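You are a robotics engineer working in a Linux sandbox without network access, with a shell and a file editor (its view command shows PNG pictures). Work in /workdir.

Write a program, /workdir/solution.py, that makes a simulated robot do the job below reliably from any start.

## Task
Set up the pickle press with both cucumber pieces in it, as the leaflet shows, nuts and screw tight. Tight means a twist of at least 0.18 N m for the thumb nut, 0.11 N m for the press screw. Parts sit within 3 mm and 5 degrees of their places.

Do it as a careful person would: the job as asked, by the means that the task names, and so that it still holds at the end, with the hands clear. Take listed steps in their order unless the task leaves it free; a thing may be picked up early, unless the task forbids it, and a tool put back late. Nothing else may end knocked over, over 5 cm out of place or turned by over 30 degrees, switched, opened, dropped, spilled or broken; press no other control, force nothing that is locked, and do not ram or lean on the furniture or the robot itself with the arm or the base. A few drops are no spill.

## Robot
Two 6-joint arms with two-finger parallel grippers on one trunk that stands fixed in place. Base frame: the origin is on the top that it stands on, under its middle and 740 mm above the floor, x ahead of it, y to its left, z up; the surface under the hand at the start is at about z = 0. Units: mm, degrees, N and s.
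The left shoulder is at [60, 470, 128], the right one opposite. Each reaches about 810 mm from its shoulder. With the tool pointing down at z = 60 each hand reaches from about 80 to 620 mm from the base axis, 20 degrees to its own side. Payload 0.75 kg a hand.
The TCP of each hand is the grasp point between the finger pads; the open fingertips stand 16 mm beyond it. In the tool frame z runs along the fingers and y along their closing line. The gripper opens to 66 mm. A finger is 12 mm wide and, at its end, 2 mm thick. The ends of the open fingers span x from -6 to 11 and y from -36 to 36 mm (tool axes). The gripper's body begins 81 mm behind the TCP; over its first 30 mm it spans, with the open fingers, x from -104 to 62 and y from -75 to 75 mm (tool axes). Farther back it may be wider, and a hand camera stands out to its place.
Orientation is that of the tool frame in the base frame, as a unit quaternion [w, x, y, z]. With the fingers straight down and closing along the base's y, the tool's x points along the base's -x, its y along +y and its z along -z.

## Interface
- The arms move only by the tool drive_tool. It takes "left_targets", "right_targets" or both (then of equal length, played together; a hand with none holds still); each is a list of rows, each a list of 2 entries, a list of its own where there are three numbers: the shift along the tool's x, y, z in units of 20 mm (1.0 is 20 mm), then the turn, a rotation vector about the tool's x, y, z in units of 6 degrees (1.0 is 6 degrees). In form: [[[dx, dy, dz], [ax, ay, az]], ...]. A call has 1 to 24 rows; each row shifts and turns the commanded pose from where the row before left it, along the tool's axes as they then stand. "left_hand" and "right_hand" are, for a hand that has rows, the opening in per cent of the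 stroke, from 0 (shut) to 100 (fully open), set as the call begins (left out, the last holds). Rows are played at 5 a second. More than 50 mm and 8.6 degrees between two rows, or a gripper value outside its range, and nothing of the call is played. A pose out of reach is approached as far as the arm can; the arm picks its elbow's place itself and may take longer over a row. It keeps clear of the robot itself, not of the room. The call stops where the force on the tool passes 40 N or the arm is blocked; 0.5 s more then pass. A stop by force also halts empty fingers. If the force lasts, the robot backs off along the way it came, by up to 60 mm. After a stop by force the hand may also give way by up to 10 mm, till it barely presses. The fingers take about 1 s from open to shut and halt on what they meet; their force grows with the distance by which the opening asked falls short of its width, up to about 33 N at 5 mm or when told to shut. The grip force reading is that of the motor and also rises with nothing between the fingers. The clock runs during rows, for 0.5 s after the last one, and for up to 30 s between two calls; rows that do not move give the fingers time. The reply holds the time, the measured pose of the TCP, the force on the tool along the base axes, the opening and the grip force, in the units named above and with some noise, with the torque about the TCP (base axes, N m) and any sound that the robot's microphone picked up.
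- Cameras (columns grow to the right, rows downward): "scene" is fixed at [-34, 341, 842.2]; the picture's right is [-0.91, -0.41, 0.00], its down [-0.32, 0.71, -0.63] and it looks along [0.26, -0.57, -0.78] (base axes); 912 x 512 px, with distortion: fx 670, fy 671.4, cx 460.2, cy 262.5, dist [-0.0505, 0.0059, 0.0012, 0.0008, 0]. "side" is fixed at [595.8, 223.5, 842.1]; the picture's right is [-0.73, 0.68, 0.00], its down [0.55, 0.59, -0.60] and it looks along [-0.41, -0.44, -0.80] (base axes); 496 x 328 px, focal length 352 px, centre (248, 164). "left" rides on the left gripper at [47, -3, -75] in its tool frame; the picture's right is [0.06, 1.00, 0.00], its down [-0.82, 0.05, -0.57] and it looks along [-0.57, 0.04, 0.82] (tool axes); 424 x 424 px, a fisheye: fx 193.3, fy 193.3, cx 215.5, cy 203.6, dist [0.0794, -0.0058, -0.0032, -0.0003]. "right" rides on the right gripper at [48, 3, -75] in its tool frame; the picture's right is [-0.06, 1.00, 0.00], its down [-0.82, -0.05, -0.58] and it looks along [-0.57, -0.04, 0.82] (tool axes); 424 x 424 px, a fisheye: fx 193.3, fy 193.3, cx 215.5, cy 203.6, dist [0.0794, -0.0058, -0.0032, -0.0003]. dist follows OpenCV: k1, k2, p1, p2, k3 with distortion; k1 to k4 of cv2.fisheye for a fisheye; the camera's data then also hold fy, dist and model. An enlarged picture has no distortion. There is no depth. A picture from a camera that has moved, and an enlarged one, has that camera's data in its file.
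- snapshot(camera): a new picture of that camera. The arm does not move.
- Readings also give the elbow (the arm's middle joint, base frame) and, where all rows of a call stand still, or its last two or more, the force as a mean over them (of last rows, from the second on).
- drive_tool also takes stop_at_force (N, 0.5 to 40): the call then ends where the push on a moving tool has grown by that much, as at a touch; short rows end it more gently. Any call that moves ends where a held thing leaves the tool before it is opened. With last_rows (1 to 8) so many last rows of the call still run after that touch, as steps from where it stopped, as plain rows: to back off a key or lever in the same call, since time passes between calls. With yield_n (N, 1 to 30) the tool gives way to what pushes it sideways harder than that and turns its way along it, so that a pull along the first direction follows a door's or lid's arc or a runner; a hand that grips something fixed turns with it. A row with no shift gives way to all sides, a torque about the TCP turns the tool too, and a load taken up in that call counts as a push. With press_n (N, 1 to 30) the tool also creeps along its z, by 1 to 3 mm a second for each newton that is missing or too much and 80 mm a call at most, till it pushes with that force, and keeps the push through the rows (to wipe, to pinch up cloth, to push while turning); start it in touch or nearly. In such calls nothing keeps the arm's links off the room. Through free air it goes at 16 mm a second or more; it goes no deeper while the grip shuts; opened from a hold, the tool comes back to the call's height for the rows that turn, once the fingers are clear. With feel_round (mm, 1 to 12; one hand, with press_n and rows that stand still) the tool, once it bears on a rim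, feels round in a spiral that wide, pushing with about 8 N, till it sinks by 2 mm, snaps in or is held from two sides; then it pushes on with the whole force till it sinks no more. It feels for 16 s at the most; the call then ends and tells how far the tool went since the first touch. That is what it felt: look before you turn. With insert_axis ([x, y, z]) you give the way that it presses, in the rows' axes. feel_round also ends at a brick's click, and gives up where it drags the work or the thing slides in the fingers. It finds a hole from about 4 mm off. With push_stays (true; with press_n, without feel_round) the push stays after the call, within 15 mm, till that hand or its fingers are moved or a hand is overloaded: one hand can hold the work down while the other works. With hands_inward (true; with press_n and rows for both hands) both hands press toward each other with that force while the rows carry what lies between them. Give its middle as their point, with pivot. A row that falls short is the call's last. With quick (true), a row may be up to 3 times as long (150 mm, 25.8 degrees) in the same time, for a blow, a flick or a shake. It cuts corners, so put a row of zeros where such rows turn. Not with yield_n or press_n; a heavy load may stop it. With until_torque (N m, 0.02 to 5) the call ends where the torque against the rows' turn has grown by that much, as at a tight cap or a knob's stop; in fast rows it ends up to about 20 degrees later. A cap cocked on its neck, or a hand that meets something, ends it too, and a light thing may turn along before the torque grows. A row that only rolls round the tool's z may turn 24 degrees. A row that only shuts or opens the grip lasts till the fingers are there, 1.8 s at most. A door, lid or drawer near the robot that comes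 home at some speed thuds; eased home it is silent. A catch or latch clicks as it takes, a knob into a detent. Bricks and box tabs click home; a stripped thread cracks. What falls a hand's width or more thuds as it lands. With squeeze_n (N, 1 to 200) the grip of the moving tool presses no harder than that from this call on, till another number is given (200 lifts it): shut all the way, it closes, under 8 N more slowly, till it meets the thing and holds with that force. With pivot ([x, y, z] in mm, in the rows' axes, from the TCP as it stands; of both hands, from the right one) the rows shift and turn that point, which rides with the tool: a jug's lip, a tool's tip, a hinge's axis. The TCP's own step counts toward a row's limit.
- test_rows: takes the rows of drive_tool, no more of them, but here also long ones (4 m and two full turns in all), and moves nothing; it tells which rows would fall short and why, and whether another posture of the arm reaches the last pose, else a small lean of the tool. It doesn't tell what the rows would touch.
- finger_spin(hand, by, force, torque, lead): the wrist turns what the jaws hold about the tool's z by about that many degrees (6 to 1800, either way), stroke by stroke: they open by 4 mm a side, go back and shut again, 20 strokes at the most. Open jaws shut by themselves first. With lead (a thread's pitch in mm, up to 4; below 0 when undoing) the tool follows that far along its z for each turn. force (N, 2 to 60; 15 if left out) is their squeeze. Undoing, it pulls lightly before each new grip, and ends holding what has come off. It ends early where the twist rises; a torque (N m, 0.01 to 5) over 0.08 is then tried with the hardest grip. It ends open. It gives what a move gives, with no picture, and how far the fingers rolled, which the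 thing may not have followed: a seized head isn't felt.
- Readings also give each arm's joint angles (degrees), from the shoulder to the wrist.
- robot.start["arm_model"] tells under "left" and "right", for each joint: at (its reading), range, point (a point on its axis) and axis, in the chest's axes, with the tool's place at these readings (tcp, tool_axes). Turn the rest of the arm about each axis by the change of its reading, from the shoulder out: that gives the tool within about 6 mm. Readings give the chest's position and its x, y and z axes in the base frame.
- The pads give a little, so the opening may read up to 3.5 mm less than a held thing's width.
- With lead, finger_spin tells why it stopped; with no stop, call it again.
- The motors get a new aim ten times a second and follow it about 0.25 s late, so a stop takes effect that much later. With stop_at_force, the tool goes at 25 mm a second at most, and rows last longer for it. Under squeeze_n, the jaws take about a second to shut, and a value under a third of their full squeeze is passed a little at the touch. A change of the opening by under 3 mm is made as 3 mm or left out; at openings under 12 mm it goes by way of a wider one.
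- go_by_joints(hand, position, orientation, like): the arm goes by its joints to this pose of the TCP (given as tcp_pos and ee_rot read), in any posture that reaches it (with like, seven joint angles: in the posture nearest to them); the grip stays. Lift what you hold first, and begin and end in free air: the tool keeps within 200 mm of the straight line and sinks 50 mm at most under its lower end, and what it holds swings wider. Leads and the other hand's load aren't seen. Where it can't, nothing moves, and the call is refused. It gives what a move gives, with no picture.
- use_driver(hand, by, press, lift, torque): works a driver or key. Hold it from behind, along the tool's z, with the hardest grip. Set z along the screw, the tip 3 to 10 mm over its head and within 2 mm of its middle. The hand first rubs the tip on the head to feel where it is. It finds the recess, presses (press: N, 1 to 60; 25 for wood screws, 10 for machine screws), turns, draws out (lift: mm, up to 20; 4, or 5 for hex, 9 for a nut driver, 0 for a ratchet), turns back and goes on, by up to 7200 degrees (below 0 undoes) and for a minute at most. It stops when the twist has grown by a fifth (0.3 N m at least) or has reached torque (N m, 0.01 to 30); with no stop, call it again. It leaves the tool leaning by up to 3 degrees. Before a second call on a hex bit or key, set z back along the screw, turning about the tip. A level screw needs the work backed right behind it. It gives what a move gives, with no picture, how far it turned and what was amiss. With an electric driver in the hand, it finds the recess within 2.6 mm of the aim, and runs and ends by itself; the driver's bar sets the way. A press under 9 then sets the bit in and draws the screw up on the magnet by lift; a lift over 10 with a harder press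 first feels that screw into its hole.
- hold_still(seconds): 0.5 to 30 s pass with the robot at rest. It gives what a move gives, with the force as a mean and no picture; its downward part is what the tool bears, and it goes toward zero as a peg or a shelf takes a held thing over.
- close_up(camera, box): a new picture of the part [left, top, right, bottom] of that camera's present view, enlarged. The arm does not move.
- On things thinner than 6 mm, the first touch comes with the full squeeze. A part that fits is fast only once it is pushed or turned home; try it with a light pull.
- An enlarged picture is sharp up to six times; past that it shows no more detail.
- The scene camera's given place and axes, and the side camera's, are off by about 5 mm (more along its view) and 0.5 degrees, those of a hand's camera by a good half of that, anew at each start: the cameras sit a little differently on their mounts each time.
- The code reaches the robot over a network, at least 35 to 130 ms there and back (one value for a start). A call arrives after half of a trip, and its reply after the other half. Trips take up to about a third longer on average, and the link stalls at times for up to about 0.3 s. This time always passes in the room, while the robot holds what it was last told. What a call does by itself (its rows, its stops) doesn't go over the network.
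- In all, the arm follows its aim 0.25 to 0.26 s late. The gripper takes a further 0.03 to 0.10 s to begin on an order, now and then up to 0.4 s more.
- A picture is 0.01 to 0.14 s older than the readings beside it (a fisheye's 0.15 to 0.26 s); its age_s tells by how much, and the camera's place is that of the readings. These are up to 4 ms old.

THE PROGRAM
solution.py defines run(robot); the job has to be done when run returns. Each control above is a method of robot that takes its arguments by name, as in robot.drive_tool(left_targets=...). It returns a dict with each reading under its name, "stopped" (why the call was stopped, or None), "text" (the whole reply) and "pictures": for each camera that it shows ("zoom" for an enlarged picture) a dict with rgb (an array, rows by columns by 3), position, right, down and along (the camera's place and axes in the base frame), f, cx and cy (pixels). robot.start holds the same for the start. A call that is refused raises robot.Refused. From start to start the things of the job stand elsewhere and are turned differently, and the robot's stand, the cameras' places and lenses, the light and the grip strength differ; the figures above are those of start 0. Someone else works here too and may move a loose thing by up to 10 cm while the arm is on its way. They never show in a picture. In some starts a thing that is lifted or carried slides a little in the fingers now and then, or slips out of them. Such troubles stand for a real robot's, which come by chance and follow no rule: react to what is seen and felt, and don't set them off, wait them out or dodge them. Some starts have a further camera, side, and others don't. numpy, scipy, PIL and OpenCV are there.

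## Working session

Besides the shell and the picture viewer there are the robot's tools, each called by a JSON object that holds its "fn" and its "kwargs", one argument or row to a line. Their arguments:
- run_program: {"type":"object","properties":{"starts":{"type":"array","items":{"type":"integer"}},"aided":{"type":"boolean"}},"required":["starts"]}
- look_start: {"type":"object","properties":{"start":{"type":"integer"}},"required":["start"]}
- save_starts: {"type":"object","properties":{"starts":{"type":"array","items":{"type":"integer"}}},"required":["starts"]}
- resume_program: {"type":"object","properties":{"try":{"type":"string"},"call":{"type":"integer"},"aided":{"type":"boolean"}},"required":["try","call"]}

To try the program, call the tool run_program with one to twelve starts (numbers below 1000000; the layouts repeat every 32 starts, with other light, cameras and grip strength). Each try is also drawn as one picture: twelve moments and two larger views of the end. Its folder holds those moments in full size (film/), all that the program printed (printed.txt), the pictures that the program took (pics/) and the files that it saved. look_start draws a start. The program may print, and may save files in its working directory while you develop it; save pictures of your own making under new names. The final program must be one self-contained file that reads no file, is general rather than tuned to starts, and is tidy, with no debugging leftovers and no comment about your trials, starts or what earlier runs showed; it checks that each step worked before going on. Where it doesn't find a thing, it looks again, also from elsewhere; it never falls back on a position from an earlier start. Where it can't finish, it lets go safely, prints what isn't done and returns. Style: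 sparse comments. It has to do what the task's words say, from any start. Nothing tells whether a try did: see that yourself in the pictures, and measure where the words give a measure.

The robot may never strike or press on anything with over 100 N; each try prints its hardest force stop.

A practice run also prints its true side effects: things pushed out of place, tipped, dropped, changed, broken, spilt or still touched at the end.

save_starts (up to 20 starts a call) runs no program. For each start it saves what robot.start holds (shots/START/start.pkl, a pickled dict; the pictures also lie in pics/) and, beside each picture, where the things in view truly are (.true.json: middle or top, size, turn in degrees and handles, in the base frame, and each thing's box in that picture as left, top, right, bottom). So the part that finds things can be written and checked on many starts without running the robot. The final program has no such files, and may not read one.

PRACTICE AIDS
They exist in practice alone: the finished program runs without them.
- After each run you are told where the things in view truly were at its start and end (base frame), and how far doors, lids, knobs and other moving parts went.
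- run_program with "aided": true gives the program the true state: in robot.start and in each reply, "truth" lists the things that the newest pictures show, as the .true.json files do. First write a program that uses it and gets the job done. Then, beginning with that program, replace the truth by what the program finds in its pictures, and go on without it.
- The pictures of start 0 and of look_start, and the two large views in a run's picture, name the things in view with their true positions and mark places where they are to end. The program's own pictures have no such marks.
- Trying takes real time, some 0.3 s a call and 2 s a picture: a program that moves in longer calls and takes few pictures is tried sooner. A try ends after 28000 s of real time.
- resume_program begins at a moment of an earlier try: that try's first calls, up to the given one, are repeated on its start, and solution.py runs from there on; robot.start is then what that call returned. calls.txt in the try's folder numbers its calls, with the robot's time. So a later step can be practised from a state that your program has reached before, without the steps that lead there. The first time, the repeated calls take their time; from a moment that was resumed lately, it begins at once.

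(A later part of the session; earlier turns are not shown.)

```bash
cd /workdir; cat runs/057_start200030/log.txt | cut -c1-190; sed -n 1,12p runs/057_start200030/calls.txt | cut -c1-100; tail -28 runs/057_start200030/calls.txt | cut -c1-150
```

```text
[ 750.6]   refit #460 True frame [ 377.09 -117.91   -0.01] h89.0 t0.2 s0.97/169
[ 750.6]   refit #460 True dish [ 376.37 -117.59   22.45] h88.9 t0.3 s0.77/125
[ 750.6]   refit #460 True lid [ 375.2  -117.17   56.25] h88.7 t0.4 s0.98/125
[ 750.6]   ASTRAY #460 2.03 dish [ 0.28  0.64 22.46] lid [ 0.64  1.68 56.26] yaw -0.4
[ 757.6]   refit #463 True screw [ 376.54 -117.68  132.89] h30.3 t0.0 s0.82/23
[ 762.9]   refit #466 True screw [ 377.83 -118.8   133.35] h91.3 t0.0 s0.71/22
[ 764.1]   settle [ 9.63  0.27 -0.58] -> [-1.16 -1.19 -0.33 -0.54  0.54  0.01] 1 True
[ 780.5]   refit #476 False frame [ 378.38 -119.03   -0.01] h89.0 t0.2 s0.97/169
[ 784.3]   refit #479 False frame [ 378.38 -119.03   -0.01] h89.0 t0.2 s0.97/169
[ 789.6]   refit #482 False frame [ 378.38 -119.03   -0.01] h89.0 t0.2 s0.97/169
[ 789.6] !! lid_astray Failed the lid could not be seen under the yoke 1963
[ 789.6] Traceback (most recent call last):
  File "trial", line 13, in run
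  File "x", line 8, in <module>
  File "hooks", line 40, in g
  File "solution.py", line 1963, in lid_astray
    raise Failed("the lid could not be seen under the yoke")
<run_path>.Failed: the lid could not be seen under the yoke

[ 789.6] wall 29
1 0.9 s go_by_joints
2 2.7 s drive_tool
3 3.4 s go_by_joints
4 6.7 s drive_tool
5 9.7 s drive_tool
6 9.9 s snapshot
7 13.1 s drive_tool
8 13.2 s snapshot
9 16.2 s drive_tool
10 16.3 s snapshot
11 18.5 s drive_tool
12 18.5 s snapshot
455 749.1 s snapshot
456 749.2 s close_up
457 748.4 s drive_tool
458 750.6 s drive_tool
459 750.6 s snapshot
460 750.7 s close_up
461 756.2 s drive_tool
462 757.6 s drive_tool
463 757.6 s snapshot
464 759.5 s drive_tool
465 762.9 s drive_tool
466 762.9 s snapshot
467 764.1 s drive_tool
468 765.5 s drive_tool
469 766.4 s drive_tool
470 770.8 s drive_tool
471 772.0 s drive_tool
472 773.7 s drive_tool
473 779.2 s drive_tool
474 780.5 s drive_tool
475 780.6 s snapshot
476 780.6 s close_up
477 784.3 s drive_tool
478 784.3 s snapshot
479 784.4 s close_up
480 789.6 s drive_tool
481 789.7 s snapshot
482 789.7 s close_up
```

```bash
cd /workdir; ls; wc -l src/*.py; cat src/90_steps.py
```

```text
dev
pics
runs
shots
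solution.py
src
start0
  263 src/10_geom.py
  208 src/20_parts.py
  147 src/30_fit.py
  128 src/40_find.py
  317 src/50_arm.py
  119 src/60_survey.py
  176 src/70_plan.py
  331 src/80_handle.py
  117 src/85_thread.py
  217 src/90_steps.py
 2023 total


# ---------------------------------------------------------------- the leaflet's steps

BED_Z = DISH_FLOOR + CUCUMBER_R
BEDDED, ROLLED = vec(8, 8, 0.1, 0.1, 0.1, 4), vec(8, 8, 3, 4, 4, 8)


class Job(Turner):
    def one(self, kind):
        return self.room.all(kind)[0]

    def built(self, kind):
        return [t for t in self.placed if t.kind == kind]

    def easiest(self, T, poses, opening, skip):
        """Of poses (cost, pose in the frame T), the easiest one and the arm for it, which is given the room."""
        cost, arm, G = min(((cost + awkwardness(arm, T @ G, opening, skip), arm, G)
                            for arm in self.arms for cost, G in poses), key=lambda o: o[0])
        if cost == np.inf:
            raise Failed(f"no hand can get at the {skip[0].kind}")
        self.use(arm)
        return arm, G

    def seat_dish(self):
        dish = self.one("dish")

        def put(arm, grip, place):
            self.build_in(arm, grip, place, 25, SEAT_TOP - SEAT_Z, FAIR * (0.9, 0.9, 1, 1, 1, 0.6), 8)
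            self.let_go(arm, grip.width, 18)
            off = self.check(arm, dish, place)
            return norm(off[:2]) < 2.8 and off[2] < 3 and norm(off[3:]) < 2.5

        self.bring(dish, lambda: halves(self.room.frame.T @ shift(z=SEAT_Z)), put)

    def in_dish(self, piece):
        x, y, z = apply(inv(self.one("dish").T), piece.p)
        return abs(x) < 20 and abs(y) < 30 and z < BED_Z + 5

    def side(self, piece):
        return np.copysign(1, apply(inv(self.one("dish").T), piece.p)[1])

    def lies_flat(self, arm, piece):
        """Tells whether a piece lies on the dish's floor; that is tried first, or its image in the wall may mislead."""
        side, views = self.side(piece), self.look_back(arm, piece)
        before, dish = piece.T, self.one("dish").T
        beds = [(dish @ shift(0, y * side, BED_Z) @ turn(y=90), BEDDED, 8) for y in (22, 12, 2)]
        if not (self.refit(views, piece, beds) and piece.support > 0.62):
            sunk = shift(z=dish[2, 3] + BED_Z - before[2, 3]) @ before
            if not self.refit(views, piece, [(sunk, ROLLED, 8), (before, ASKEW, 12)]):
                self.search(piece, arm)
        return self.in_dish(piece)

    def make_room(self, piece):
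        """Closed fingers roll a piece from the middle of the dish to its wall, or they would dig into it with the next."""
        dish = self.one("dish")
        for _ in range(4):
            (x, y, _), side = apply(inv(dish.T), piece.p), self.side(piece)
            if abs(y) > 14:
                return
            poses = [(cost, pinch(x, y - 22 * side, DISH_FLOOR + 18, flip, lean)) for flip in (0, 180) for lean, cost in LEANS]
            arm, G = self.easiest(dish.T, poses, 0, [piece, dish])
            arm.travel(arm.within_reach(dish.T @ shift(z=HOVER) @ G), OPEN, still=4)
            self.follow_frame([arm.look()])
            arm.go(dish.T @ shift(z=38) @ G, opening=0, still=5)
            arm.settle(dish.T @ shift(z=35) @ G, FAIR * 1.6)
            arm.go(dish.T @ G, dish.T @ shift(y=27 * side - y) @ G, pace=6, learn=False)
            arm.lift(HOVER, learn=False)
            piece.T = pose(dish.T[:3, 1] * (22 * side - y)) @ piece.T
            self.lies_flat(arm, piece)
        raise Failed("the first cucumber piece leaves no room for the second")

    def load_cucumbers(self):
        dish, pieces = self.one("dish"), self.room.all("cucumber")

        def goals():
            sides = [-self.side(t) for t in self.built("cucumber")] or [-1, 1]
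            return [dish.T @ shift(0, 17 * s, BED_Z + 4) @ turn(x=s * roll) @ turn(z=flip) @ turn(y=90)
                    for s in sides for roll in (10, 24, 38) for flip in (0, 180)]

        def put(arm, grip, place):
            piece = arm.held
            self.build_in(arm, grip, place, 62, 46, FAIR * 1.6, 14)
            y = apply(inv(dish.T), piece.p)[1]
            arm.go(pose(dish.T[:3, 1] * (np.copysign(21, y) - y)) @ arm.T, learn=False)
            self.let_go(arm, grip.width, 5)
            well = self.lies_flat(arm, piece)
            self.placed = [t for t in self.placed if t not in pieces or self.lies_flat(arm, t)]
            return well

        for piece in pieces * 2:
            if piece not in self.placed:
                for first in self.built("cucumber"):
                    self.make_room(first)
                self.bring(piece, goals, put, self.in_dish)
        if len(self.built("cucumber")) < len(pieces):
            raise Failed("the cucumber pieces do not stay in the dish")

    def lay_lid(self):
        dish, lid = self.one("dish"), self.one("lid")
        self.guide = dish

        def put(arm, grip, place):
            self.build_in(arm, grip, place, 35, 17, FAIR, 6, 25)
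            arm.settle(shift(*between(lid.T, self.room.frame.T @ place)[:2]) @ arm.T, FINE)
            self.let_go(arm, grip.width)
            off = self.check(arm, lid, place)
            return norm(off[:2]) < 2.2 and off[2] < 4 and norm(off[3:]) < 5

        self.bring(lid, lambda: halves(dish.T @ shift(z=BED_Z + CUCUMBER_R)), put)

    def fit_yoke(self):
        yoke, self.guide = self.one("yoke"), None

        def put(arm, grip, place):
            self.build_in(arm, grip, place, 55, STUD_TOP - SHOULDER_Z, FINE * (1.2, 1.2, 1, 0.7, 0.7, 0.17), 12)
            self.let_go(arm, grip.width)
            off = self.check(arm, yoke, place)
            return norm(off[:2]) < 3 and off[2] < 3 and norm(off[3:]) < 3

        self.bring(yoke, lambda: halves(self.room.frame.T @ shift(z=SHOULDER_Z)), put)

    def tighten_nuts(self):
        frame = self.room.frame
        for nut in self.room.all("nut"):
            def goals():
                sides = [-np.copysign(1, apply(inv(frame.T), t.p)[0]) for t in self.built("nut")] or [-1, 1]
                return [frame.T @ flat(POST_X * s, 0, NUT_START, yaw) for s in sides for yaw in range(0, 360, 45)]

            def put(arm, grip, place):
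                self.build_in(arm, grip, place, 30, STUD_TOP - NUT_START, FINE * 1.2, 4.5, 20)
                return self.fasten(arm, nut, place)

            self.bring(nut, goals, put)

    def tighten_screw(self):
        screw, yoke = self.one("screw"), self.one("yoke")
        self.guide = yoke

        def put(arm, grip, place):
            self.build_in(arm, grip, place, 20, 4.5, FINE * (1.2, 1.2, 1, 2, 2, 2), 2.5)
            return self.fasten(arm, screw, place)

        self.bring(screw, lambda: [yoke.T @ flat(0, 0, SCREW_START - SHOULDER_Z, yaw) for yaw in range(0, 360, 15)], put)

    def lid_astray(self, arm):
        """How far the lid lies from the middle of the dish or of the frame, whichever is more."""
        frame, dish, lid = self.room.frame, self.one("dish"), self.one("lid")
        self.use(arm)
        for yaw in (0, 60, -60):
            T = arm.vantage(lid.p, 170, yaw)
            if T is not None:
                arm.travel(T, OPEN, still=4)
                views = self.close_look(arm, dish)
                if self.follow_frame(views[:1]) and all(self.refit(views, t, [(t.T, SEATED, 4)]) for t in (dish, lid)):
                    return max(apart(lid.T, dish.T), apart(lid.T, frame.T))
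        raise Failed("the lid could not be seen under the yoke")

    def draw_lid(self):
        """The fingertips, astride the yoke, bear on the lid and draw it to the middle."""
        dish, lid = self.one("dish"), self.one("lid")
        poses = [(cost, pinch(x, 0, 8, flip, lean)) for x in (-42, -34, 34, 42) for flip in (0, 180) for lean, cost in LEANS]
        arm, G = self.easiest(lid.T, poses, 54, [lid])
        arm.travel(arm.within_reach(lid.T @ shift(z=HOVER + 15) @ G), 54, still=4)
        self.follow_frame([arm.look()])
        T, way = lid.T @ G, ((dish.p + self.room.frame.p) / 2 - lid.p) * (1, 1, 0)
        arm.go(shift(z=8) @ T, pace=15)
        arm.settle(shift(z=4) @ T, FAIR)
        arm.slide(T, way)
        arm.lift(HOVER + 15, pace=15, learn=False)
        lid.T = pose(way) @ lid.T

    def centre_lid(self):
        """The lid may have rolled aside on the cucumbers; then the screw is eased to set it right."""
        screw, self.guide = self.one("screw"), None
        arm = self.nearer(screw)
        for _ in range(3):
            if self.lid_astray(arm) < 2.3:
                return
            self.ease(arm, screw)
            for _ in range(4):
                self.draw_lid()
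                if self.lid_astray(arm) < 1.7:
                    break
            if not self.fasten(arm, screw, inv(self.room.frame.T) @ screw.T):
                raise Failed("the screw has come off its thread")
        raise Failed("the lid stays off the middle")

    def abandon(self):
        """Puts down what a hand still holds and takes the hands away."""
        for arm in self.arms:
            try:
                if arm.held:
                    self.put_down(arm, arm.grip)
                arm.held = None
                arm.fingers(OPEN)
                arm.go(arm.within_reach(arm.T @ shift(z=-30)), learn=False)
                self.park(arm)
            except (Failed, Retry, self.robot.Refused) as error:
                print(f"The {arm.name} hand could not be taken away: {error}.")


def run(robot):
    job = Job(robot)
    steps = [("find the parts", job.survey), ("seat the dish", job.seat_dish), ("lay in the cucumbers", job.load_cucumbers),
             ("lay on the lid", job.lay_lid), ("fit the yoke", job.fit_yoke), ("tighten the nuts", job.tighten_nuts),
             ("tighten the press screw", job.tighten_screw)]
    for done, (_, step) in enumerate(steps):
        try:
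            step()
        except (Failed, robot.Refused) as error:
            print(f"Stopped: {error}. Not done: {', '.join(name for name, _ in steps[done:])}.")
            job.abandon()
            return
    for arm in job.arms:
        job.park(arm)
    print("The pickle press is set up.")
```

```bash
cd /workdir; cat src/85_thread.py
```

```text
# ---------------------------------------------------------------- turning threads

SWEEP, ROLL_STIFFNESS, TIGHT = 162.0, 0.19, 0.32
PAD = vec(1.5, 0, 11)  # off the tool's axis, toward the pads' middle, or they squeeze a round part out
ON_THREAD = vec(3, 3, 1.5, 0.3, 0.3, 0.1)

# The pads' height when the part is home and its growth with the part's, the fingers' opening,
# the part's width over its flats, its pitch, its height when home, and how the arm bears down to keep the frame put.
Thread = namedtuple("Thread", "level rise opening width pitch home press")
THREADS = {"nut": Thread(NUT_END + 10.5, 0.6, 44, 25.9, 1.25, NUT_END, 0.7),
           "screw": Thread(SCREW_END, 0.9, 58, 39.4, 4.0, SCREW_END, 1.8)}


class Turner(Handler):
    """Runs a nut or screw down its thread, stroke by stroke."""

    def height(self, thing):
        """How far the part has still to go down."""
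        return thing.p[2] - self.room.frame.p[2] - THREADS[thing.kind].home

    def axle(self, arm, thing, roll):
        """The hand's pose on the part, as upright as the arm can reach."""
        thread = THREADS[thing.kind]
        middle = vec(*thing.p[:2], self.room.frame.p[2] + thread.level + thread.rise * max(self.height(thing), -2))
        for lean in range(0, 16, 2):
            T = flat(*middle, heading(middle - arm.shoulder)) @ turn(y=-lean) @ DOWN @ shift(z=-PAD[2])
            if arm.reaches(shift(z=4) @ T, 2):
                break
        return T @ turn(z=roll - arm.rig.solve(T)[5]) @ shift(-PAD[0])

    @staticmethod
    def seated(arm, thing):
        return -0.9 < arm.width - THREADS[thing.kind].width < 6

    def sight(self, arm, thing):
        """Finds the part on its thread; where it has moved, the frame has gone with it."""
        view, before = arm.look(), flat(*thing.p, 0)
        scanned = scan(view, Thing(thing.kind, before), (), 18, 1.5)
        seen = self.refit([view], thing, [(before, ON_THREAD, 4), (scanned, ON_THREAD, 3)])
        self.move_frame(shift(*(thing.p - before[:3, 3])[:2]))
        return seen

    def regrip(self, arm, thing, roll, squeeze, pull=(0, 0, 0)):
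        """Opens, rolls the hand back, looks where the part is and takes it again."""
        opening, loose = THREADS[thing.kind].opening, vec(4, 4, 3.5, 4, 4, 9)
        if not arm.aim_known or (np.abs(arm.miss(self.axle(arm, thing, arm.q[5]), PAD)[0]) > loose).any():
            arm.fingers(opening)
            arm.regain_aim()
            arm.settle(self.axle(arm, thing, arm.q[5]), loose, 3, PAD)
        arm.drive(arm.resting_rows() + [STILL] + arm.rolling_rows(roll - arm.aim[5]) + [STILL], opening)
        if not self.sight(arm, thing):
            return False
        arm.settle(self.axle(arm, thing, arm.q[5]), vec(1.5, 1.5, 2.5, 2, 2, 9), 4, PAD)
        arm.drive(arm.resting_rows() + [STILL] * 3, 0, squeeze_n=squeeze)
        return arm.drive(arm.resting_rows(THREADS[thing.kind].press, pull) + [STILL]) and self.seated(arm, thing)

    def homeward(self):
        """A slight pull that keeps the strokes from walking the loose frame away."""
        drift = (self.room.frame.p - self.room.home) * (1, 1, 0)
        return -drift / max(3.5, norm(drift) / 2.7)

    def stroke(self, arm, thing):
        """One sweep of the wrist, slower near the end of the thread; tells whether it met resistance."""
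        begin, pitch = arm.q[5], THREADS[thing.kind].pitch
        free = arm.drive(arm.rolling_rows(SWEEP - arm.aim[5], 14 if self.height(thing) < pitch + 1 else 23.5), until_torque=0.12)
        thing.T = shift(z=pitch * (begin - arm.q[5]) / 360) @ thing.T
        return not free and self.seated(arm, thing)

    def tighten(self, arm, thing):
        """Turns on by small steps until the wrist feels the twist; tells whether it did."""
        felt, slack = 0.0, arm.aim[5] - arm.q[5]
        while arm.aim[5] < 60 and arm.drive(arm.rolling_rows((1.5 * TIGHT - felt) / ROLL_STIFFNESS)) and self.seated(arm, thing):
            felt = max(0, arm.twist + ROLL_STIFFNESS * (arm.aim[5] - arm.q[5] - slack)) / 2
            if felt > TIGHT:
                return True
        return False

    def straddle(self, arm, thing):
        """Brings the open fingers down beside a part that sits on its thread."""
        self.use(arm)
        arm.travel(arm.within_reach(self.axle(arm, thing, -SWEEP) @ shift(z=-HOVER)), OPEN, still=4)
        return self.sight(arm, thing) and arm.go(self.axle(arm, thing, -SWEEP), pace=15)

    def screw_down(self, arm, thing):
        """Turns the part until it is tight; tells whether it came to that."""
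        for count in range(12 * self.straddle(arm, thing)):
            if not any(self.regrip(arm, thing, -SWEEP, 12, self.homeward()) for _ in range(2)):
                break
            if self.stroke(arm, thing) or count > 8:
                if any(self.regrip(arm, thing, 0, 200) for _ in range(2)) and self.tighten(arm, thing):
                    return True
        return False

    def ease(self, arm, thing):
        """Undoes a tight part by most of a turn."""
        thread = THREADS[thing.kind]
        if self.straddle(arm, thing) and any(self.regrip(arm, thing, 90, 200) for _ in range(2)):
            arm.drive(arm.rolling_rows(-90 - SWEEP, 14))
            thing.T = shift(z=thread.pitch * (90 - arm.q[5]) / 360) @ thing.T
        self.let_go(arm, thread.width + 2, 18)

    def fasten(self, arm, thing, place):
        """Lets go of a part at the start of its thread and runs it home; tells whether it stayed on the thread."""
        tight = False
        for tries in itertools.count():
            self.let_go(arm, THREADS[thing.kind].width + 2, 18)
            place = shift(z=thing.p[2] - (self.room.frame.T @ place)[2, 3]) @ place
            if norm(self.check(arm, thing, place, ON_THREAD)[:2]) > 6 or self.height(thing) < -14:
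                return False
            if tight and self.height(thing) < 4:
                return True
            if tries == 6:
                raise Failed(f"the {thing.kind} does not get tight")
            arm = self.nearer(thing)
            tight = self.screw_down(arm, thing)
```

```bash
cd /workdir; cat src/80_handle.py
```

```text
# ---------------------------------------------------------------- picking and placing

IN_HAND = vec(1.5, 0.8, 0.8, 1.0, 1.5, 1.5)
SLID = vec(6, 1.0, 6, 4, 12, 4)
FOLLOW = vec(6, 6, 1.5, 0.3, 0.3, 3)
SEATED, ASKEW = vec(3, 3, 0.5, 0.3, 0.3, 3), vec(6, 6, 6, 5, 5, 6)
LEDGES = {"board": 9, "dish": DISH_FLOOR, "lid": 8, "frame": BASE_TOP}
TRIALS = ((0, 0), (0, 0), (1, 1), (-1, -1), (1, -1), (-1, 1))


class Handler(Survey):
    """Takes parts from where they lie to where they belong."""

    def __init__(self, robot):
        super().__init__(robot)
        self.placed, self.guide = [], None

    def other(self, arm):
        return self.arms[self.arms[0] is arm]

    def nearer(self, thing):
        return min(self.arms, key=lambda arm: norm(arm.shoulder - thing.p))

    def use(self, arm):
        self.park(self.other(arm))

    def refit(self, views, thing, guesses=None, axes=np.eye(3)):
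        """Fits the thing anew from guesses (pose, spread, reach); a later one has to do clearly better to count."""
        best, others = None, self.room.without(thing)
        for T, sigma, reach in guesses or [(thing.T, thing.sigma, 8)]:
            trial = Thing(thing.kind, T, sigma)
            trial.axes = axes
            fit(views, [trial], np.geomspace(reach, 1.1, 2 + int(np.log2(reach))), others)
            if trial.support > 0.45 and trial.seen > (1.15 * best.seen if best else 11):
                best = trial
                if best.support > 0.85 and best.seen > 25:
                    break
        if best:
            thing.T, thing.support, thing.seen = best.T, best.support, best.seen
        return bool(best)

    def spot(self, thing, views, area):
        """Looks for a loose part in these views; a small one may also lie on top of something else."""
        others = self.room.without(thing)
        bases = [t for t in others if t.kind in LEDGES and thing.kind in ("cucumber", "nut", "screw")]
        for base in [None] + bases:
            floor = base.p[2] + LEDGES[base.kind] if base else 0
            for found in find(thing.kind, views, others, around(base.p, 125) if base else area, floor, fallen=True):
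                middle = apply(found.T, found.skin()).mean(0)
                borne = not base or base.distance(vec(*middle[:2], floor)) < 2
                if found.support > 0.5 and borne and all(t.distance(middle) > 3 for t in others):
                    thing.T, thing.sigma = found.T, found.sigma
                    return True
        return False

    def search(self, thing, arm):
        """Looks for a part that has gone: near its last place first, then all over the table."""
        for yaw in (0, 70, -70):
            T = arm.vantage(thing.p * (1, 1, 0), 240, yaw)
            if T is not None:
                arm.travel(T, OPEN, still=4)
                if self.spot(thing, [arm.look()], around(thing.p, 200)):
                    return
        for lookouts, seeker in itertools.product((LOOKOUTS, MORE_LOOKOUTS), (arm, self.other(arm))):
            self.use(seeker)
            if self.spot(thing, self.look_round(seeker, lookouts), TABLE):
                return
        raise Failed(f"the {thing.kind} was not found")

    def refresh(self, view, but):
        """Follows the loose things in a view that may have been moved."""
        for thing in self.room.without(self.room.frame, *self.placed, *but):
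            if view.shows(view.project(apply(thing.T, thing.skin()))).mean() > 0.7 and apart(view.T, thing.T) < 260:
                trial = Thing(thing.kind, thing.T, thing.sigma)
                fit([view], [trial], (4, 2), self.room.without(thing))
                if trial.support < 0.35:
                    self.spot(thing, [view], around(thing.p, 140))

    def close_look(self, arm, thing):
        wide = arm.look()
        return [wide, arm.magnify(wide, apply(thing.T, thing.skin()))]

    def approach(self, arm, thing, G):
        """Looks at a part from just short of the hand's pose on it, and returns that pose."""
        self.use(arm)
        planned = thing.T
        arm.travel(arm.within_reach(thing.T @ G @ shift(z=-HOVER)), OPEN, still=4)
        views = self.close_look(arm, thing)
        if not self.refit(views, thing):
            if not self.spot(thing, views[:1], around(thing.p, 150)):
                self.search(thing, arm)
            raise Retry
        self.refresh(views[0], [thing])
        if thing.kind == "nut":
            thing.T = right_way(views[1], thing)
        if apart(planned, thing.T) > 6 or angle(planned[:3, 2], thing.T[:3, 2]) > 45:
            raise Retry
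        return thing.T @ G

    def drag(self, thing):
        """Where no grip has room, the fingertips bear on the part and draw it into the open."""
        arm, G, way = dragging(self.arms, self.room, thing)
        T = self.approach(arm, thing, G)
        arm.go(shift(z=12) @ T, opening=20)
        arm.go(shift(z=-12) @ T, way @ shift(z=-12) @ T, pace=8, learn=False)
        arm.lift(HOVER, learn=False)
        thing.T = way @ thing.T

    def pick(self, arm, thing, grip):
        T = self.approach(arm, thing, grip.G)
        if awkwardness(arm, T, grip.opening, [thing]) == np.inf:
            raise Retry
        above = arm.within_reach(T @ shift(z=-min(HOVER, apply(thing.T, thing.skin())[:, 2].max() - T[2, 3] + 22)))
        arm.go(above, opening=grip.opening)
        arm.settle(above, vec(1.5, 1.5, 6, 2, 2, 2), 3)
        free = arm.go(T, pace=15) and norm(between(arm.T, T)[:3]) < 9
        if not (free and (arm.settle(T, vec(1.4, 1.4, 2, 2, 2, 2), 2) or arm.sink(T))):
            arm.failures.append(T)
            arm.go(arm.within_reach(T @ shift(z=-HOVER)), learn=False)
            raise Retry
        arm.fingers(0, squeeze_n=200)
        if not self.holds(arm, grip):
            arm.failures.append(T)
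            self.let_go(arm, grip.width)
            raise Retry
        inside = inv(arm.T) @ thing.T
        inside[1, 3] -= apply(inside, grip.G[:3, 3])[1]
        arm.held, arm.grip, arm.grasp = thing, grip, inv(inside)
        if thing in self.placed:
            self.placed.remove(thing)

    @staticmethod
    def holds(arm, grip):
        return grip.width - 8 < arm.width < grip.width + 5

    def let_go(self, arm, width, room=12.0):
        """Opens the fingers and draws them off the part."""
        arm.held = None
        arm.fingers(max(width, arm.width) + room)
        arm.go(arm.within_reach(arm.T @ shift(z=-HOVER)), pace=25, learn=False)

    def lose(self, arm):
        thing = arm.held
        arm.held = None
        arm.fingers(OPEN)
        self.search(thing, arm)
        raise Retry

    def measure_grasp(self, arm, views, firm=True):
        """Takes from the views how the part sits in the fingers, where it may have slid or pivoted."""
        thing = arm.held
        pivoted = [(arm.T @ shift(z=4) @ turn(y=by) @ shift(z=-4) @ inv(arm.grasp), SLID, 10) for by in (0, -12, 12, -24, 24)]
        seen = self.refit(views, thing, [(thing.T, IN_HAND, 3)] * firm + pivoted, arm.T[:3, :3])
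        arm.grasp = inv(thing.T) @ arm.T
        return seen

    def inspect(self, arm, grip):
        """Makes sure of the part in the fingers; returns the wide and the enlarged view."""
        views = self.close_look(arm, arm.held)
        if not self.measure_grasp(arm, views) and grip.width < 8:
            self.lose(arm)
        return views

    def witness(self, arm, own):
        """A hand cannot see a held part lean toward its camera, so the other hand looks from the side."""
        other = self.other(arm)
        self.room.hands = [Thing("hand", arm.T, solids=HULL)]
        T = other.vantage(self.guide.p + (0, 0, 35), 130, slant=45, offset=-25)
        if T is not None:
            other.travel(T, OPEN, still=4)
            self.side_look(other, arm, own)
            self.park(other)
            arm.read(other.reply)
        self.room.hands = []

    def side_look(self, other, arm, own):
        thing, guide = arm.held, self.guide
        arm.read(other.reply)
        own.q = arm.q
        own.place()
        wide = other.look()
        close = other.magnify(wide, np.vstack([apply(thing.T, thing.skin()), guide.p]))
        for view in (wide, close):
            view.mask |= view.hand_mask(arm.T, arm.width)
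        seen = Thing(guide.kind, guide.T, FOLLOW)
        fit([wide, close], [seen], (10, 6, 3, 1.5, 1.1), self.room.without(guide))
        if seen.support > 0.45:
            close.lay_onto(guide, seen.T)
            self.measure_grasp(arm, [own, close], firm=False)

    def carry(self, arm, grip, goal, height, aside=0.0):
        """Takes the held part to this height over a goal, aside so as not to hide it."""
        arm.lift(12, pace=15, learn=False, still=1)
        if self.holds(arm, grip):
            arm.travel(arm.leaning(shift(z=height) @ goal @ arm.grasp @ shift(-aside)), still=4)
        if not self.holds(arm, grip):
            self.lose(arm)

    def lower(self, arm, goal, entry, tolerance):
        """Lets the part down to its goal, lined up where it enters, this much higher; gives the height that is left."""
        T, thing = goal @ arm.grasp, arm.held
        tip = apply(inv(arm.grasp), (0, 0, SCREW_TIP * (thing.kind == "screw")))
        over = shift(z=max(entry + 5, thing.p[2] - goal[2, 3])) @ T
        arm.go(*[over] * bool(apart(over, arm.T) > 5), shift(z=entry + 5) @ T, pace=15)
        arm.settle(shift(z=entry + 4) @ T, tolerance, tip=tip)
        if arm.sink(shift(z=max(entry - 6, -1.5)) @ T, tip, 3) and entry > 8:
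            if entry > 12:
                arm.go(shift(z=-1) @ T, pace=6, learn=False)
            arm.sink(shift(z=-1) @ T, tip, 3)
        return thing.p[2] - goal[2, 3]

    def move_frame(self, change):
        for thing in [self.room.frame] + self.placed:
            thing.T = change @ thing.T

    def follow(self, views, mark, guess, support, seen=0):
        """Refits a part of the press; where it fits well, all that is built goes along."""
        before = mark.T
        sure = self.refit(views, mark, [(guess, FOLLOW, 6)]) and mark.support > support and mark.seen > seen
        change, mark.T = mark.T @ inv(before), before
        if sure:
            self.move_frame(change)
        return sure

    def follow_frame(self, views):
        """Takes the frame, and a guide on it, as this hand sees them; tells whether the frame is where it was."""
        sure = self.follow(views, self.room.frame, self.room.frame.T, 0.68, 20)
        if self.guide:
            self.follow(views, self.guide, self.guide.T, 0.45)
        return sure

    def find_frame(self, arm):
        """Looks for the frame from above, with a free hand."""
        frame, arm = self.room.frame, self.other(arm) if arm.held else arm
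        self.use(arm)
        for yaw, sway in ((0, 0), (65, 16), (-65, -16), (-20, 20), (20, -20)):
            T = arm.vantage(frame.p, 280, yaw, sway)
            if T is not None:
                arm.travel(T, OPEN, still=4)
                view = arm.look()
                if self.follow([view], frame, scan(view, frame, self.room.without(frame), 120, 4, range(-48, 49, 4)), 0.68, 90):
                    return
        raise Failed("the press frame was not found again")

    def hover(self, arm, grip, place, height, aside):
        """Holds the part over its place on the frame, and measures both."""
        frame, thing = self.room.frame, arm.held
        for again in (False, True):
            self.carry(arm, grip, frame.T @ place, height, aside)
            wide, close = self.inspect(arm, grip)
            if self.follow_frame([wide] + ([arm.magnify(wide, apply(frame.T @ place, thing.skin()))] if aside else [])) or again:
                break
            self.find_frame(arm)
            self.use(arm)
        if thing.kind == "screw":
            self.witness(arm, close)

    def build_in(self, arm, grip, place, height, entry, tolerance, near=3.0, aside=0.0):
        """Takes the held part down to its place on the frame, lifting it to look anew where it catches."""
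        thing, planned = arm.held, self.room.frame.T @ place @ grip.G
        for ahead, across in TRIALS:
            self.hover(arm, grip, place, height, aside)
            goal = self.room.frame.T @ place
            changed = (np.abs(between(planned, goal @ arm.grasp)) > (12, 12, 12, 5, 5, 8)).any()
            if changed and awkwardness(arm, goal @ arm.grasp, arm.width, self.room.all(thing.kind)) == np.inf:
                break
            offset = apply(turn(z=heading(-arm.T[:3, 0])), (ahead, across, 0))
            left = self.lower(arm, pose(offset) @ goal, entry, tolerance)
            if not self.holds(arm, grip):
                self.lose(arm)
            if left < near:
                return
        self.put_down(arm, grip)
        raise Retry

    def look_back(self, arm, thing):
        """Views of a part that has been set down; the frame is measured along with it."""
        arm.go(arm.within_reach(shift(z=20) @ arm.T), opening=OPEN, still=4)
        views = self.close_look(arm, thing)
        if not self.follow_frame(views[:1]):
            self.find_frame(arm)
        return views

    def check(self, arm, thing, place, sigma=SEATED):
        """Tells how far off its place on the frame a part has come to lie."""
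        views = self.look_back(arm, thing)
        goal = self.room.frame.T @ place
        if not self.refit(views, thing, [(goal, sigma, 8), (thing.T, ASKEW, 12)]):
            self.search(thing, arm)
        return between(goal, thing.T)

    def set_aside(self, arm, grip, goal):
        thing = arm.held
        self.carry(arm, grip, goal, 25)
        self.refresh(arm.look(), [thing])
        self.lower(arm, goal, 2, ROUGH)
        self.let_go(arm, grip.width)
        thing.T = goal

    def put_down(self, arm, grip):
        """Sets the held part on a free spot of the table."""
        thing, spots = arm.held, []
        for cost, spot in free_spots(self.room, thing):
            cost += awkwardness(arm, spot @ arm.grasp, grip.opening, [thing])
            spots += [(cost, spot)] * int(cost < np.inf)
            if len(spots) > 30:
                break
        if not spots:
            raise Failed(f"there is no room to put the {thing.kind} down")
        self.set_aside(arm, grip, min(spots, key=lambda s: s[0])[1])

    def advance(self, thing, goals, put):
        """One move of a part; tells whether put, which sets it down on a goal and checks it, is content."""
        move = plan(self.arms, self.room, thing, goals)
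        if move.cost == np.inf:
            self.drag(thing)
            return False
        self.pick(move.arm, thing, move.grip)
        if not move.final:
            self.set_aside(move.arm, move.grip, move.goal)
        return move.final and put(move.arm, move.grip, inv(self.room.frame.T) @ move.goal)

    def bring(self, thing, goals, put, arrived=lambda thing: False):
        for _ in range(16):
            with contextlib.suppress(Retry):
                if arrived(thing) or self.advance(thing, goals(), put):
                    self.placed.append(thing)
                    return
        raise Failed(f"the {thing.kind} could not be put in its place")
```

```bash
cd /workdir; cat src/50_arm.py
```

```text
# ---------------------------------------------------------------- the room

class Room:
    """What is known to stand round the robot."""

    def __init__(self):
        self.parts, self.hands, self.frame, self.home = [], [], None, None
        self.fixtures = [Thing("trunk", pose(), solids=[(104, 104, 52, 0, 70, 0, 0), (64, 64, 32, 0, 900, 0, 0)])] + [
            Thing("mount", shift(60, y, 0), solids=[(216, 212, 85, 0, 93, 0, 0), (140, 140, 70, 0, 160, 0, 0),
                                                    (110, 90, 5, 0, 80, -110, 0)]) for y in (-470, 470)]

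    def all(self, kind):
        return [t for t in self.parts if t.kind == kind]

    def without(self, *things):
        return [t for t in self.parts if t not in things]

    def edge(self):
        """The room is known to be free only a little beyond the parts and the right arm's mount."""
        return min([t.p[1] for t in self.parts] + [-470]) - 92

    def gaps(self, balls, skip=()):
        """For each obstacle, how far each set of balls keeps from it; the last is the leaflet's possible place."""
        P, r = balls[..., :3], balls[..., 3]
        x, y, z = np.moveaxis(P, -1, 0)
        gaps = [t.distance(P) for t in self.without(*skip) + self.hands + self.fixtures]
        gaps.append(y - self.edge())
        fx, fy = self.frame.p[:2] if self.frame else (np.inf, 0)
        gaps.append(np.maximum.reduce([(fx + 88 - x) * 0.89 + z * 0.45, np.abs(y - fy) - 300, z - 270]))
        return np.minimum((np.array(gaps) - r).min(-1), 1e3)


# ---------------------------------------------------------------- moving an arm

STILL = [[0, 0, 0], [0, 0, 0]]
OPEN = 66.0
# By how much a joint's aim has to lead it, going backward and forward; its growth with reach; how far it may vary.
LAG = np.array([(-0.17, -2.22, -0.6, 0, -0.2, 0), (0.14, -0.2, 0.15, 0, -0.2, 0)])
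LAG_REACH = np.array([(0, -2.1, 0, 0, 0, 0), (0, -1.1, 0, 0, 0, 0)])
LAG_RANGE = vec(0.25, 0.7, 0.8, 0.3, 0.6, 0.2)
WRIST = np.arange(6) > 2  # these joints stick and slip by coarse steps
ROUGH, FAIR, FINE = vec(2, 2, 3, 2, 2, 2), vec(0.8, 0.8, 1.5, 1, 1, 1), vec(0.4, 0.4, 1.5, 1, 1, 2)


class Arm:
    """One arm. Its joints lag behind their aim by friction and sag, which are learned as it goes."""

    def __init__(self, robot, name, room):
        self.robot, self.name, self.room = robot, name, room
        self.side = 1 if name == "left" else -1
        self.shoulder = vec(60, 470 * self.side, 128)
        self.held = self.grip = self.grasp = self.gain = None
        self.read(robot.start)
        self.rig = Rig(self.shoulder, inv(chain(self.shoulder, self.q)[0]) @ camera_pose(robot.start["pictures"][name]))
        self.aim, self.aim_known = self.q.copy(), False
        self.lag, self.way, self.failures = LAG.copy(), np.zeros(6), []

    def read(self, reply):
        self.reply, self.width = reply, float(reply[self.name + "_gripper_width"])
        self.twist = reply[self.name + "_ft_torque"][2]
        q = np.delete(reply[self.name + "_joint angles"], 2) * vec(-self.side, 1, 1, -self.side, 1, -self.side)
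        tcp = pose(reply[self.name + "_tcp_pos"], Rotation.from_quat(np.roll(reply[self.name + "_ee_rot"], -1)).as_matrix())
        J = twists(self.shoulder, q)
        self.q = q + np.linalg.solve(J.T @ J + np.eye(6), J.T @ between(chain(self.shoulder, q)[0], tcp))
        if self.held:
            self.held.T = self.T @ inv(self.grasp)

    @property
    def T(self):
        return self.rig.tool(self.q)

    def reaches(self, T, margin=0.0):
        q = self.rig.solve(T)
        return bool(np.all((q > Q_LOW + margin) & (q < Q_HIGH - margin))) and self.elbow_room(q) > 0

    def elbow_room(self, q):
        """How far the top of the upper arm, which swings back for near poses, keeps from the room's edge."""
        return self.shoulder[1] + UPPER * np.sin(np.radians(q[1])) * np.sin(np.radians(q[0])) - 32 - self.room.edge()

    def balls(self, q, load):
        """The hand with its load and the forearm, as balls."""
        T, _, points = chain(self.shoulder, q + self.rig.offsets(q))
        centres = np.vstack([apply(T, load[:, :3]), np.linspace(points[3], points[2], 5)[1:]])
        return np.column_stack([centres, np.r_[load[:, 3], 28, 28, 28, 35]])

    def load(self, width):
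        if not self.held:
            return hand_balls(width)
        skin = apply(inv(self.grasp), self.held.skin())
        return np.vstack([hand_balls(width), np.column_stack([skin, np.zeros(len(skin))])])

    def drive(self, rows, opening=None, **options):
        """Tells whether all the rows were played."""
        if opening is not None:
            options[self.name + "_hand"] = float(np.clip(100 * opening / OPEN, 0, 100))
        for first in range(0, len(rows), 24):
            self.read(self.robot.drive_tool(**{self.name + "_targets": rows[first:first + 24]}, **options))
            if self.reply["stopped"] or "out of reach" in self.reply["text"]:
                self.forget_aim()
                return False
        return True

    def lags(self, q):
        return self.lag + LAG_REACH * self.rig.levers(q)[0]

    def forget_aim(self):
        self.aim, self.aim_known, self.way = self.q + self.lags(self.q).mean(0), False, np.zeros(6)

    def regain_aim(self):
        """In free air: gives the arm an absolute aim again."""
        if not self.aim_known:
            aim = self.q + self.lags(self.q).mean(0)
            T = chain(self.shoulder, aim)[0]
            try:
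                reply = self.robot.go_by_joints(
                    hand=self.name, position=T[:3, 3].tolist(), like=list(self.reply[self.name + "_joint angles"]),
                    orientation=np.roll(Rotation.from_matrix(T[:3, :3]).as_quat(), 1).tolist())
            except self.robot.Refused:
                return
            self.aim, self.aim_known = aim, True
            self.read(reply)

    def rows_along(self, aims, pace):
        """Rows that take the aim through these joint angles, at no more than pace mm a row."""
        dense = [self.aim]
        for q in aims:
            dense += list(np.linspace(dense[-1], q, 2 + int(np.abs(q - dense[-1]).max() / 3))[1:])
        poses = [chain(self.shoulder, q)[0] for q in dense]
        steps = np.array([between(A, B) for A, B in zip(poses, poses[1:])])
        cost = np.max([norm(steps[:, :3], axis=1) / pace, norm(steps[:, 3:], axis=1) / 7.5,
                       np.abs(np.diff(dense, axis=0)).max(1) / 9], axis=0)
        total = np.r_[0, np.cumsum(cost + 1e-9)]
        rows, A = [], poses[0]
        for s in np.linspace(0, total[-1], 2 + int(total[-1]))[1:]:
            B = chain(self.shoulder, np.array([np.interp(s, total, column) for column in np.transpose(dense)]))[0]
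            step, A = inv(A) @ B, B
            rows.append([(step[:3, 3] / 20).tolist(), (rotvec(step) / 6).tolist()])
        self.aim = dense[-1]
        return rows

    def leading_rows(self, legs, pace):
        """Rows that take the joints through the legs' angles; also which joints they use, and where these end."""
        at, used, rows = self.q.copy(), WRIST.copy(), []
        for leg in legs:
            aims = []
            for q in leg:
                moves = np.abs(q - at) > 0.02
                self.way[moves], at[moves] = np.sign(q - at)[moves], q[moves]
                used |= moves
                aims.append(np.where(used, at + np.choose(self.way > 0, self.lags(at)), self.aim))
            rows += self.rows_along(aims, pace) + [STILL]
        return rows, used, at

    def resting_rows(self, press=0.0, pull=(0, 0, 0)):
        """Rows that aim at the middle of the friction, or beside it by pull; the shoulder bears down by press."""
        self.way = np.zeros(6)
        lead = self.lags(self.q).mean(0)[:3] + (0, press, 0) + inv(twists(self.shoulder, self.q)[:3, :3]) @ pull
        return self.rows_along([np.r_[self.q[:3] + lead, self.aim[3:]]], 40)

    def rolling_rows(self, by, pace=23.5):
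        count = 1 + int(abs(by) / pace)
        self.aim = self.aim + vec(0, 0, 0, 0, 0, by)
        return [[[0, 0, 0], [0, 0, by / count / 6]]] * count

    def play(self, legs, pace=40, still=2, learn=True, **options):
        rows, used, at = self.leading_rows(legs, pace)
        if not self.drive(rows + [STILL] * (still - 1), **options):
            return False
        if learn and self.aim_known:
            share = np.where(WRIST, 0.25, 0.8 * used * np.array([self.way < 0, self.way > 0]))
            self.lag = np.clip(self.lag + share * (at - self.q), LAG - LAG_RANGE, LAG + LAG_RANGE)
        return True

    def line(self, A, B):
        steps = 1 + int(max(norm(between(A, B)[:3]) / 8, norm(between(A, B)[3:]) / 4))
        return [self.rig.solve(self.within_reach(blend(A, B, s))) for s in np.linspace(0, 1, steps + 1)[1:]]

    def within_reach(self, T, bend=Q_LOW[2]):
        """T, moved toward the shoulder or away from it, and leaned, as far as the arm needs."""
        inward = np.r_[unit((self.shoulder - T[:3, 3] + HAND * T[:3, 2])[:2]), 0]
        for _ in range(200):
            q = self.rig.solve(T)
            if q[2] <= bend or self.elbow_room(q) <= 0:
                T = shift(*inward * (1.5 if q[2] <= bend else -3)) @ T
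            elif q[4] > Q_HIGH[4]:
                T = nudge(T, np.r_[0, 0, 0, -0.5 * chain(self.shoulder, q)[1][4]])
            else:
                break
        return T

    def leaning(self, T):
        """T, leaned about the TCP as far as the arm needs to reach it with ease."""
        axis = np.cross(unit((T[:3, 3] - self.shoulder) * (1, 1, 0)), (0, 0, 1))
        poses = [nudge(T, np.r_[0, 0, 0, axis * lean]) for lean in sorted(range(-30, 31, 3), key=abs)]
        return next((P for P in poses if self.reaches(P, 8)), self.within_reach(T))

    def go(self, *poses, **options):
        return self.play([self.line(A, B) for A, B in zip((self.T,) + poses, poses)], **options)

    def miss(self, T, tip):
        """The twist that is lacking to T, and the twist that each joint gives, both at a point of the tool."""
        J, lever = twists(self.shoulder, self.q), self.T[:3, :3] @ tip
        J[:3] += np.radians(np.cross(J[3:].T, lever)).T
        return between(self.T @ pose(tip), T @ pose(tip)), J

    def settle(self, T, tolerance, rounds=6, tip=vec(0, 0, 16)):
        """Small moves, each by those joints that promise the least error, until the tool is at T."""
        for left in range(rounds, -1, -1):
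            error, J = self.miss(T, tip)
            error, J, options = error / tolerance, J / tolerance[:, None], []
            if np.abs(error).max() < 1 or not left:
                return bool(np.abs(error).max() < 1)
            for use in itertools.product((0, 1), repeat=6):
                K = J * use
                dq = np.linalg.solve(K.T @ K + 1e-3 * np.eye(6), K.T @ error)
                jitter = np.where(WRIST, 0.15, 0.04 + 0.08 * np.ptp(LAG, axis=0) * (dq * self.way < 0))
                options.append((norm(error - K @ dq) ** 2 + norm(K * jitter) ** 2, dq))
            if not self.play([[self.q + min(options[1:], key=lambda o: o[0])[1]]]):
                return False

    def dip(self, T, tip):
        """The leg of a short move of a point of the tool to its place in T, with the wrist held still."""
        error, J = self.miss(T, tip)
        step = np.r_[np.linalg.solve(J[:3, :3], error[:3]), 0, 0, 0]
        return [self.q + step * share for share in (0.5, 1)]

    def sink(self, T, tip=vec(0, 0, 16), near=2.5):
        """Goes down to T, pushing harder while it stays short; tells whether it got there."""
        for more in (0, 3, 7):
            if -self.miss(T, tip)[0][2] < near or not self.play([self.dip(shift(z=-more) @ T, tip)], pace=5, learn=False):
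                break
        return -self.miss(T, tip)[0][2] < near

    def slide(self, T, way, tip=vec(0, 0, 16)):
        """Bears down on what lies under the fingertips in T, and takes it a short way along."""
        here = self.T
        goal = shift(*way[:2], T[2, 3] - here[2, 3]) @ here
        self.play([self.dip(shift(z=T[2, 3] - here[2, 3] - 4) @ here, tip)], pace=5, learn=False)
        for _ in range(5):
            if norm(self.miss(goal, tip)[0][:2]) < 0.6:
                return
            self.play([self.dip(shift(z=-4) @ goal, tip)], pace=5, learn=False)

    def rolled(self, T):
        """T, turned about its z to where the last joint stands now."""
        return T @ turn(z=self.q[5] - self.rig.solve(T)[5])

    def route(self, T, width):
        """The lowest way up, over and down to T that keeps clear of everything, or else the clearest."""
        here, load, best = self.T, self.load(width), None
        for z, lean in itertools.product(np.arange(min(max(here[2, 3], T[2, 3]), 260), 345, 20), (False, True)):
            raised = [shift(z=max(0, z - P[2, 3])) @ P for P in (here, T)]
            A, B = (self.leaning(P) if lean else self.within_reach(P, Q_LOW[2] + 10) for P in raised)
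            if lean and np.allclose([A, B], raised):
                continue
            a, b = self.rig.solve(A), self.rig.solve(B)
            over = list(np.linspace(a, b, 2 + int(np.abs(b - a).max() / 3)))[1:]
            legs = [self.line(here, A)] * int(norm(between(here, A)) > 3) + [over]
            legs += [self.line(B, T)] * int(norm(between(B, T)) > 0.01)
            lack = self.tightness([self.q] + [q for leg in legs for q in leg], load)
            if best is None or lack < best[0] - 1:
                best = lack, legs
            if lack < 1:
                break
        return best[1]

    def tightness(self, path, load):
        """How much clearance a path lacks; right at its ends it may be as near to things as the ends are."""
        balls = np.array([self.balls(q, load) for q in path])
        gaps = np.vstack([self.room.gaps(balls, [self.held]), (balls[..., 2] - balls[..., 3]).min(1)])
        xy = np.array([self.rig.tool(q)[:2, 3] for q in path])
        need = np.minimum(*(gaps[:, [end]] - 3 + norm(xy - xy[end], axis=1) / 2 for end in (0, -1)))
        limits = 10 * np.max(path[1:] - Q_HIGH), -5 - min(map(self.elbow_room, path))
        return np.maximum(0, np.r_[(np.minimum(need, 24) - gaps).max(1), limits]).sum()

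    def travel(self, T, opening=None, still=2):
        """Goes to T through free air, more slowly after a stop; it ends early where it loses its load."""
        width = self.width
        for pace in (32 if self.held else 45, 20, 12):
            self.regain_aim()
            if self.play(self.route(T, max(self.width, opening or 0)), pace, still, opening=opening):
                return
            if self.held and self.width < width / 2:
                return
            self.lift(30, pace=15, learn=False)
        raise Failed(f"the {self.name} arm is held up on its way")

    def lift(self, height, **options):
        return self.go(shift(z=height) @ self.T, **options)

    def fingers(self, opening, **options):
        self.drive([STILL] * 2, opening, **options)

    def look(self):
        view = View(self.robot.snapshot(camera=self.name)["pictures"][self.name], self.rig, self.q, self.width)
        self.gain = view.gain
        return view

    def magnify(self, view, points):
        """An enlarged picture of that part of the view which holds the points."""
        uv = np.clip(view.project(points), 0, view.size - 1)
        half = np.clip(np.ptp(uv, axis=0).max() / 2 + 8, 36, 150)
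        middle = np.clip((uv.min(0) + uv.max(0)) / 2, half, view.size - 1 - half)
        reply = self.robot.close_up(camera=self.name, box=[int(v) for v in np.r_[middle - half, middle + half]])
        return View(reply["pictures"]["zoom"], self.rig, self.q, self.width, self.gain)

    def vantage(self, point, distance, yaw=0.0, sway=0.0, slant=0.0, offset=35.0):
        """A clear pose with the point in the open part of the picture; the tool leans if it has to."""
        outward, load = heading(point - self.shoulder), self.load(OPEN)
        for lean, extra, more in itertools.product(sorted(range(-35, 50, 7), key=abs), (0, 40, 80), (0, 30, -30)):
            R = turn(z=outward) @ turn(y=-slant - lean) @ turn(x=sway) @ turn(z=yaw + more) @ DOWN
            T = pose(point) @ R @ shift(-offset, 0, -distance - extra)
            if self.reaches(T, 8) and self.room.gaps(self.balls(self.rig.solve(T), load), [self.held]).min() > 15:
                return T
        return None
```

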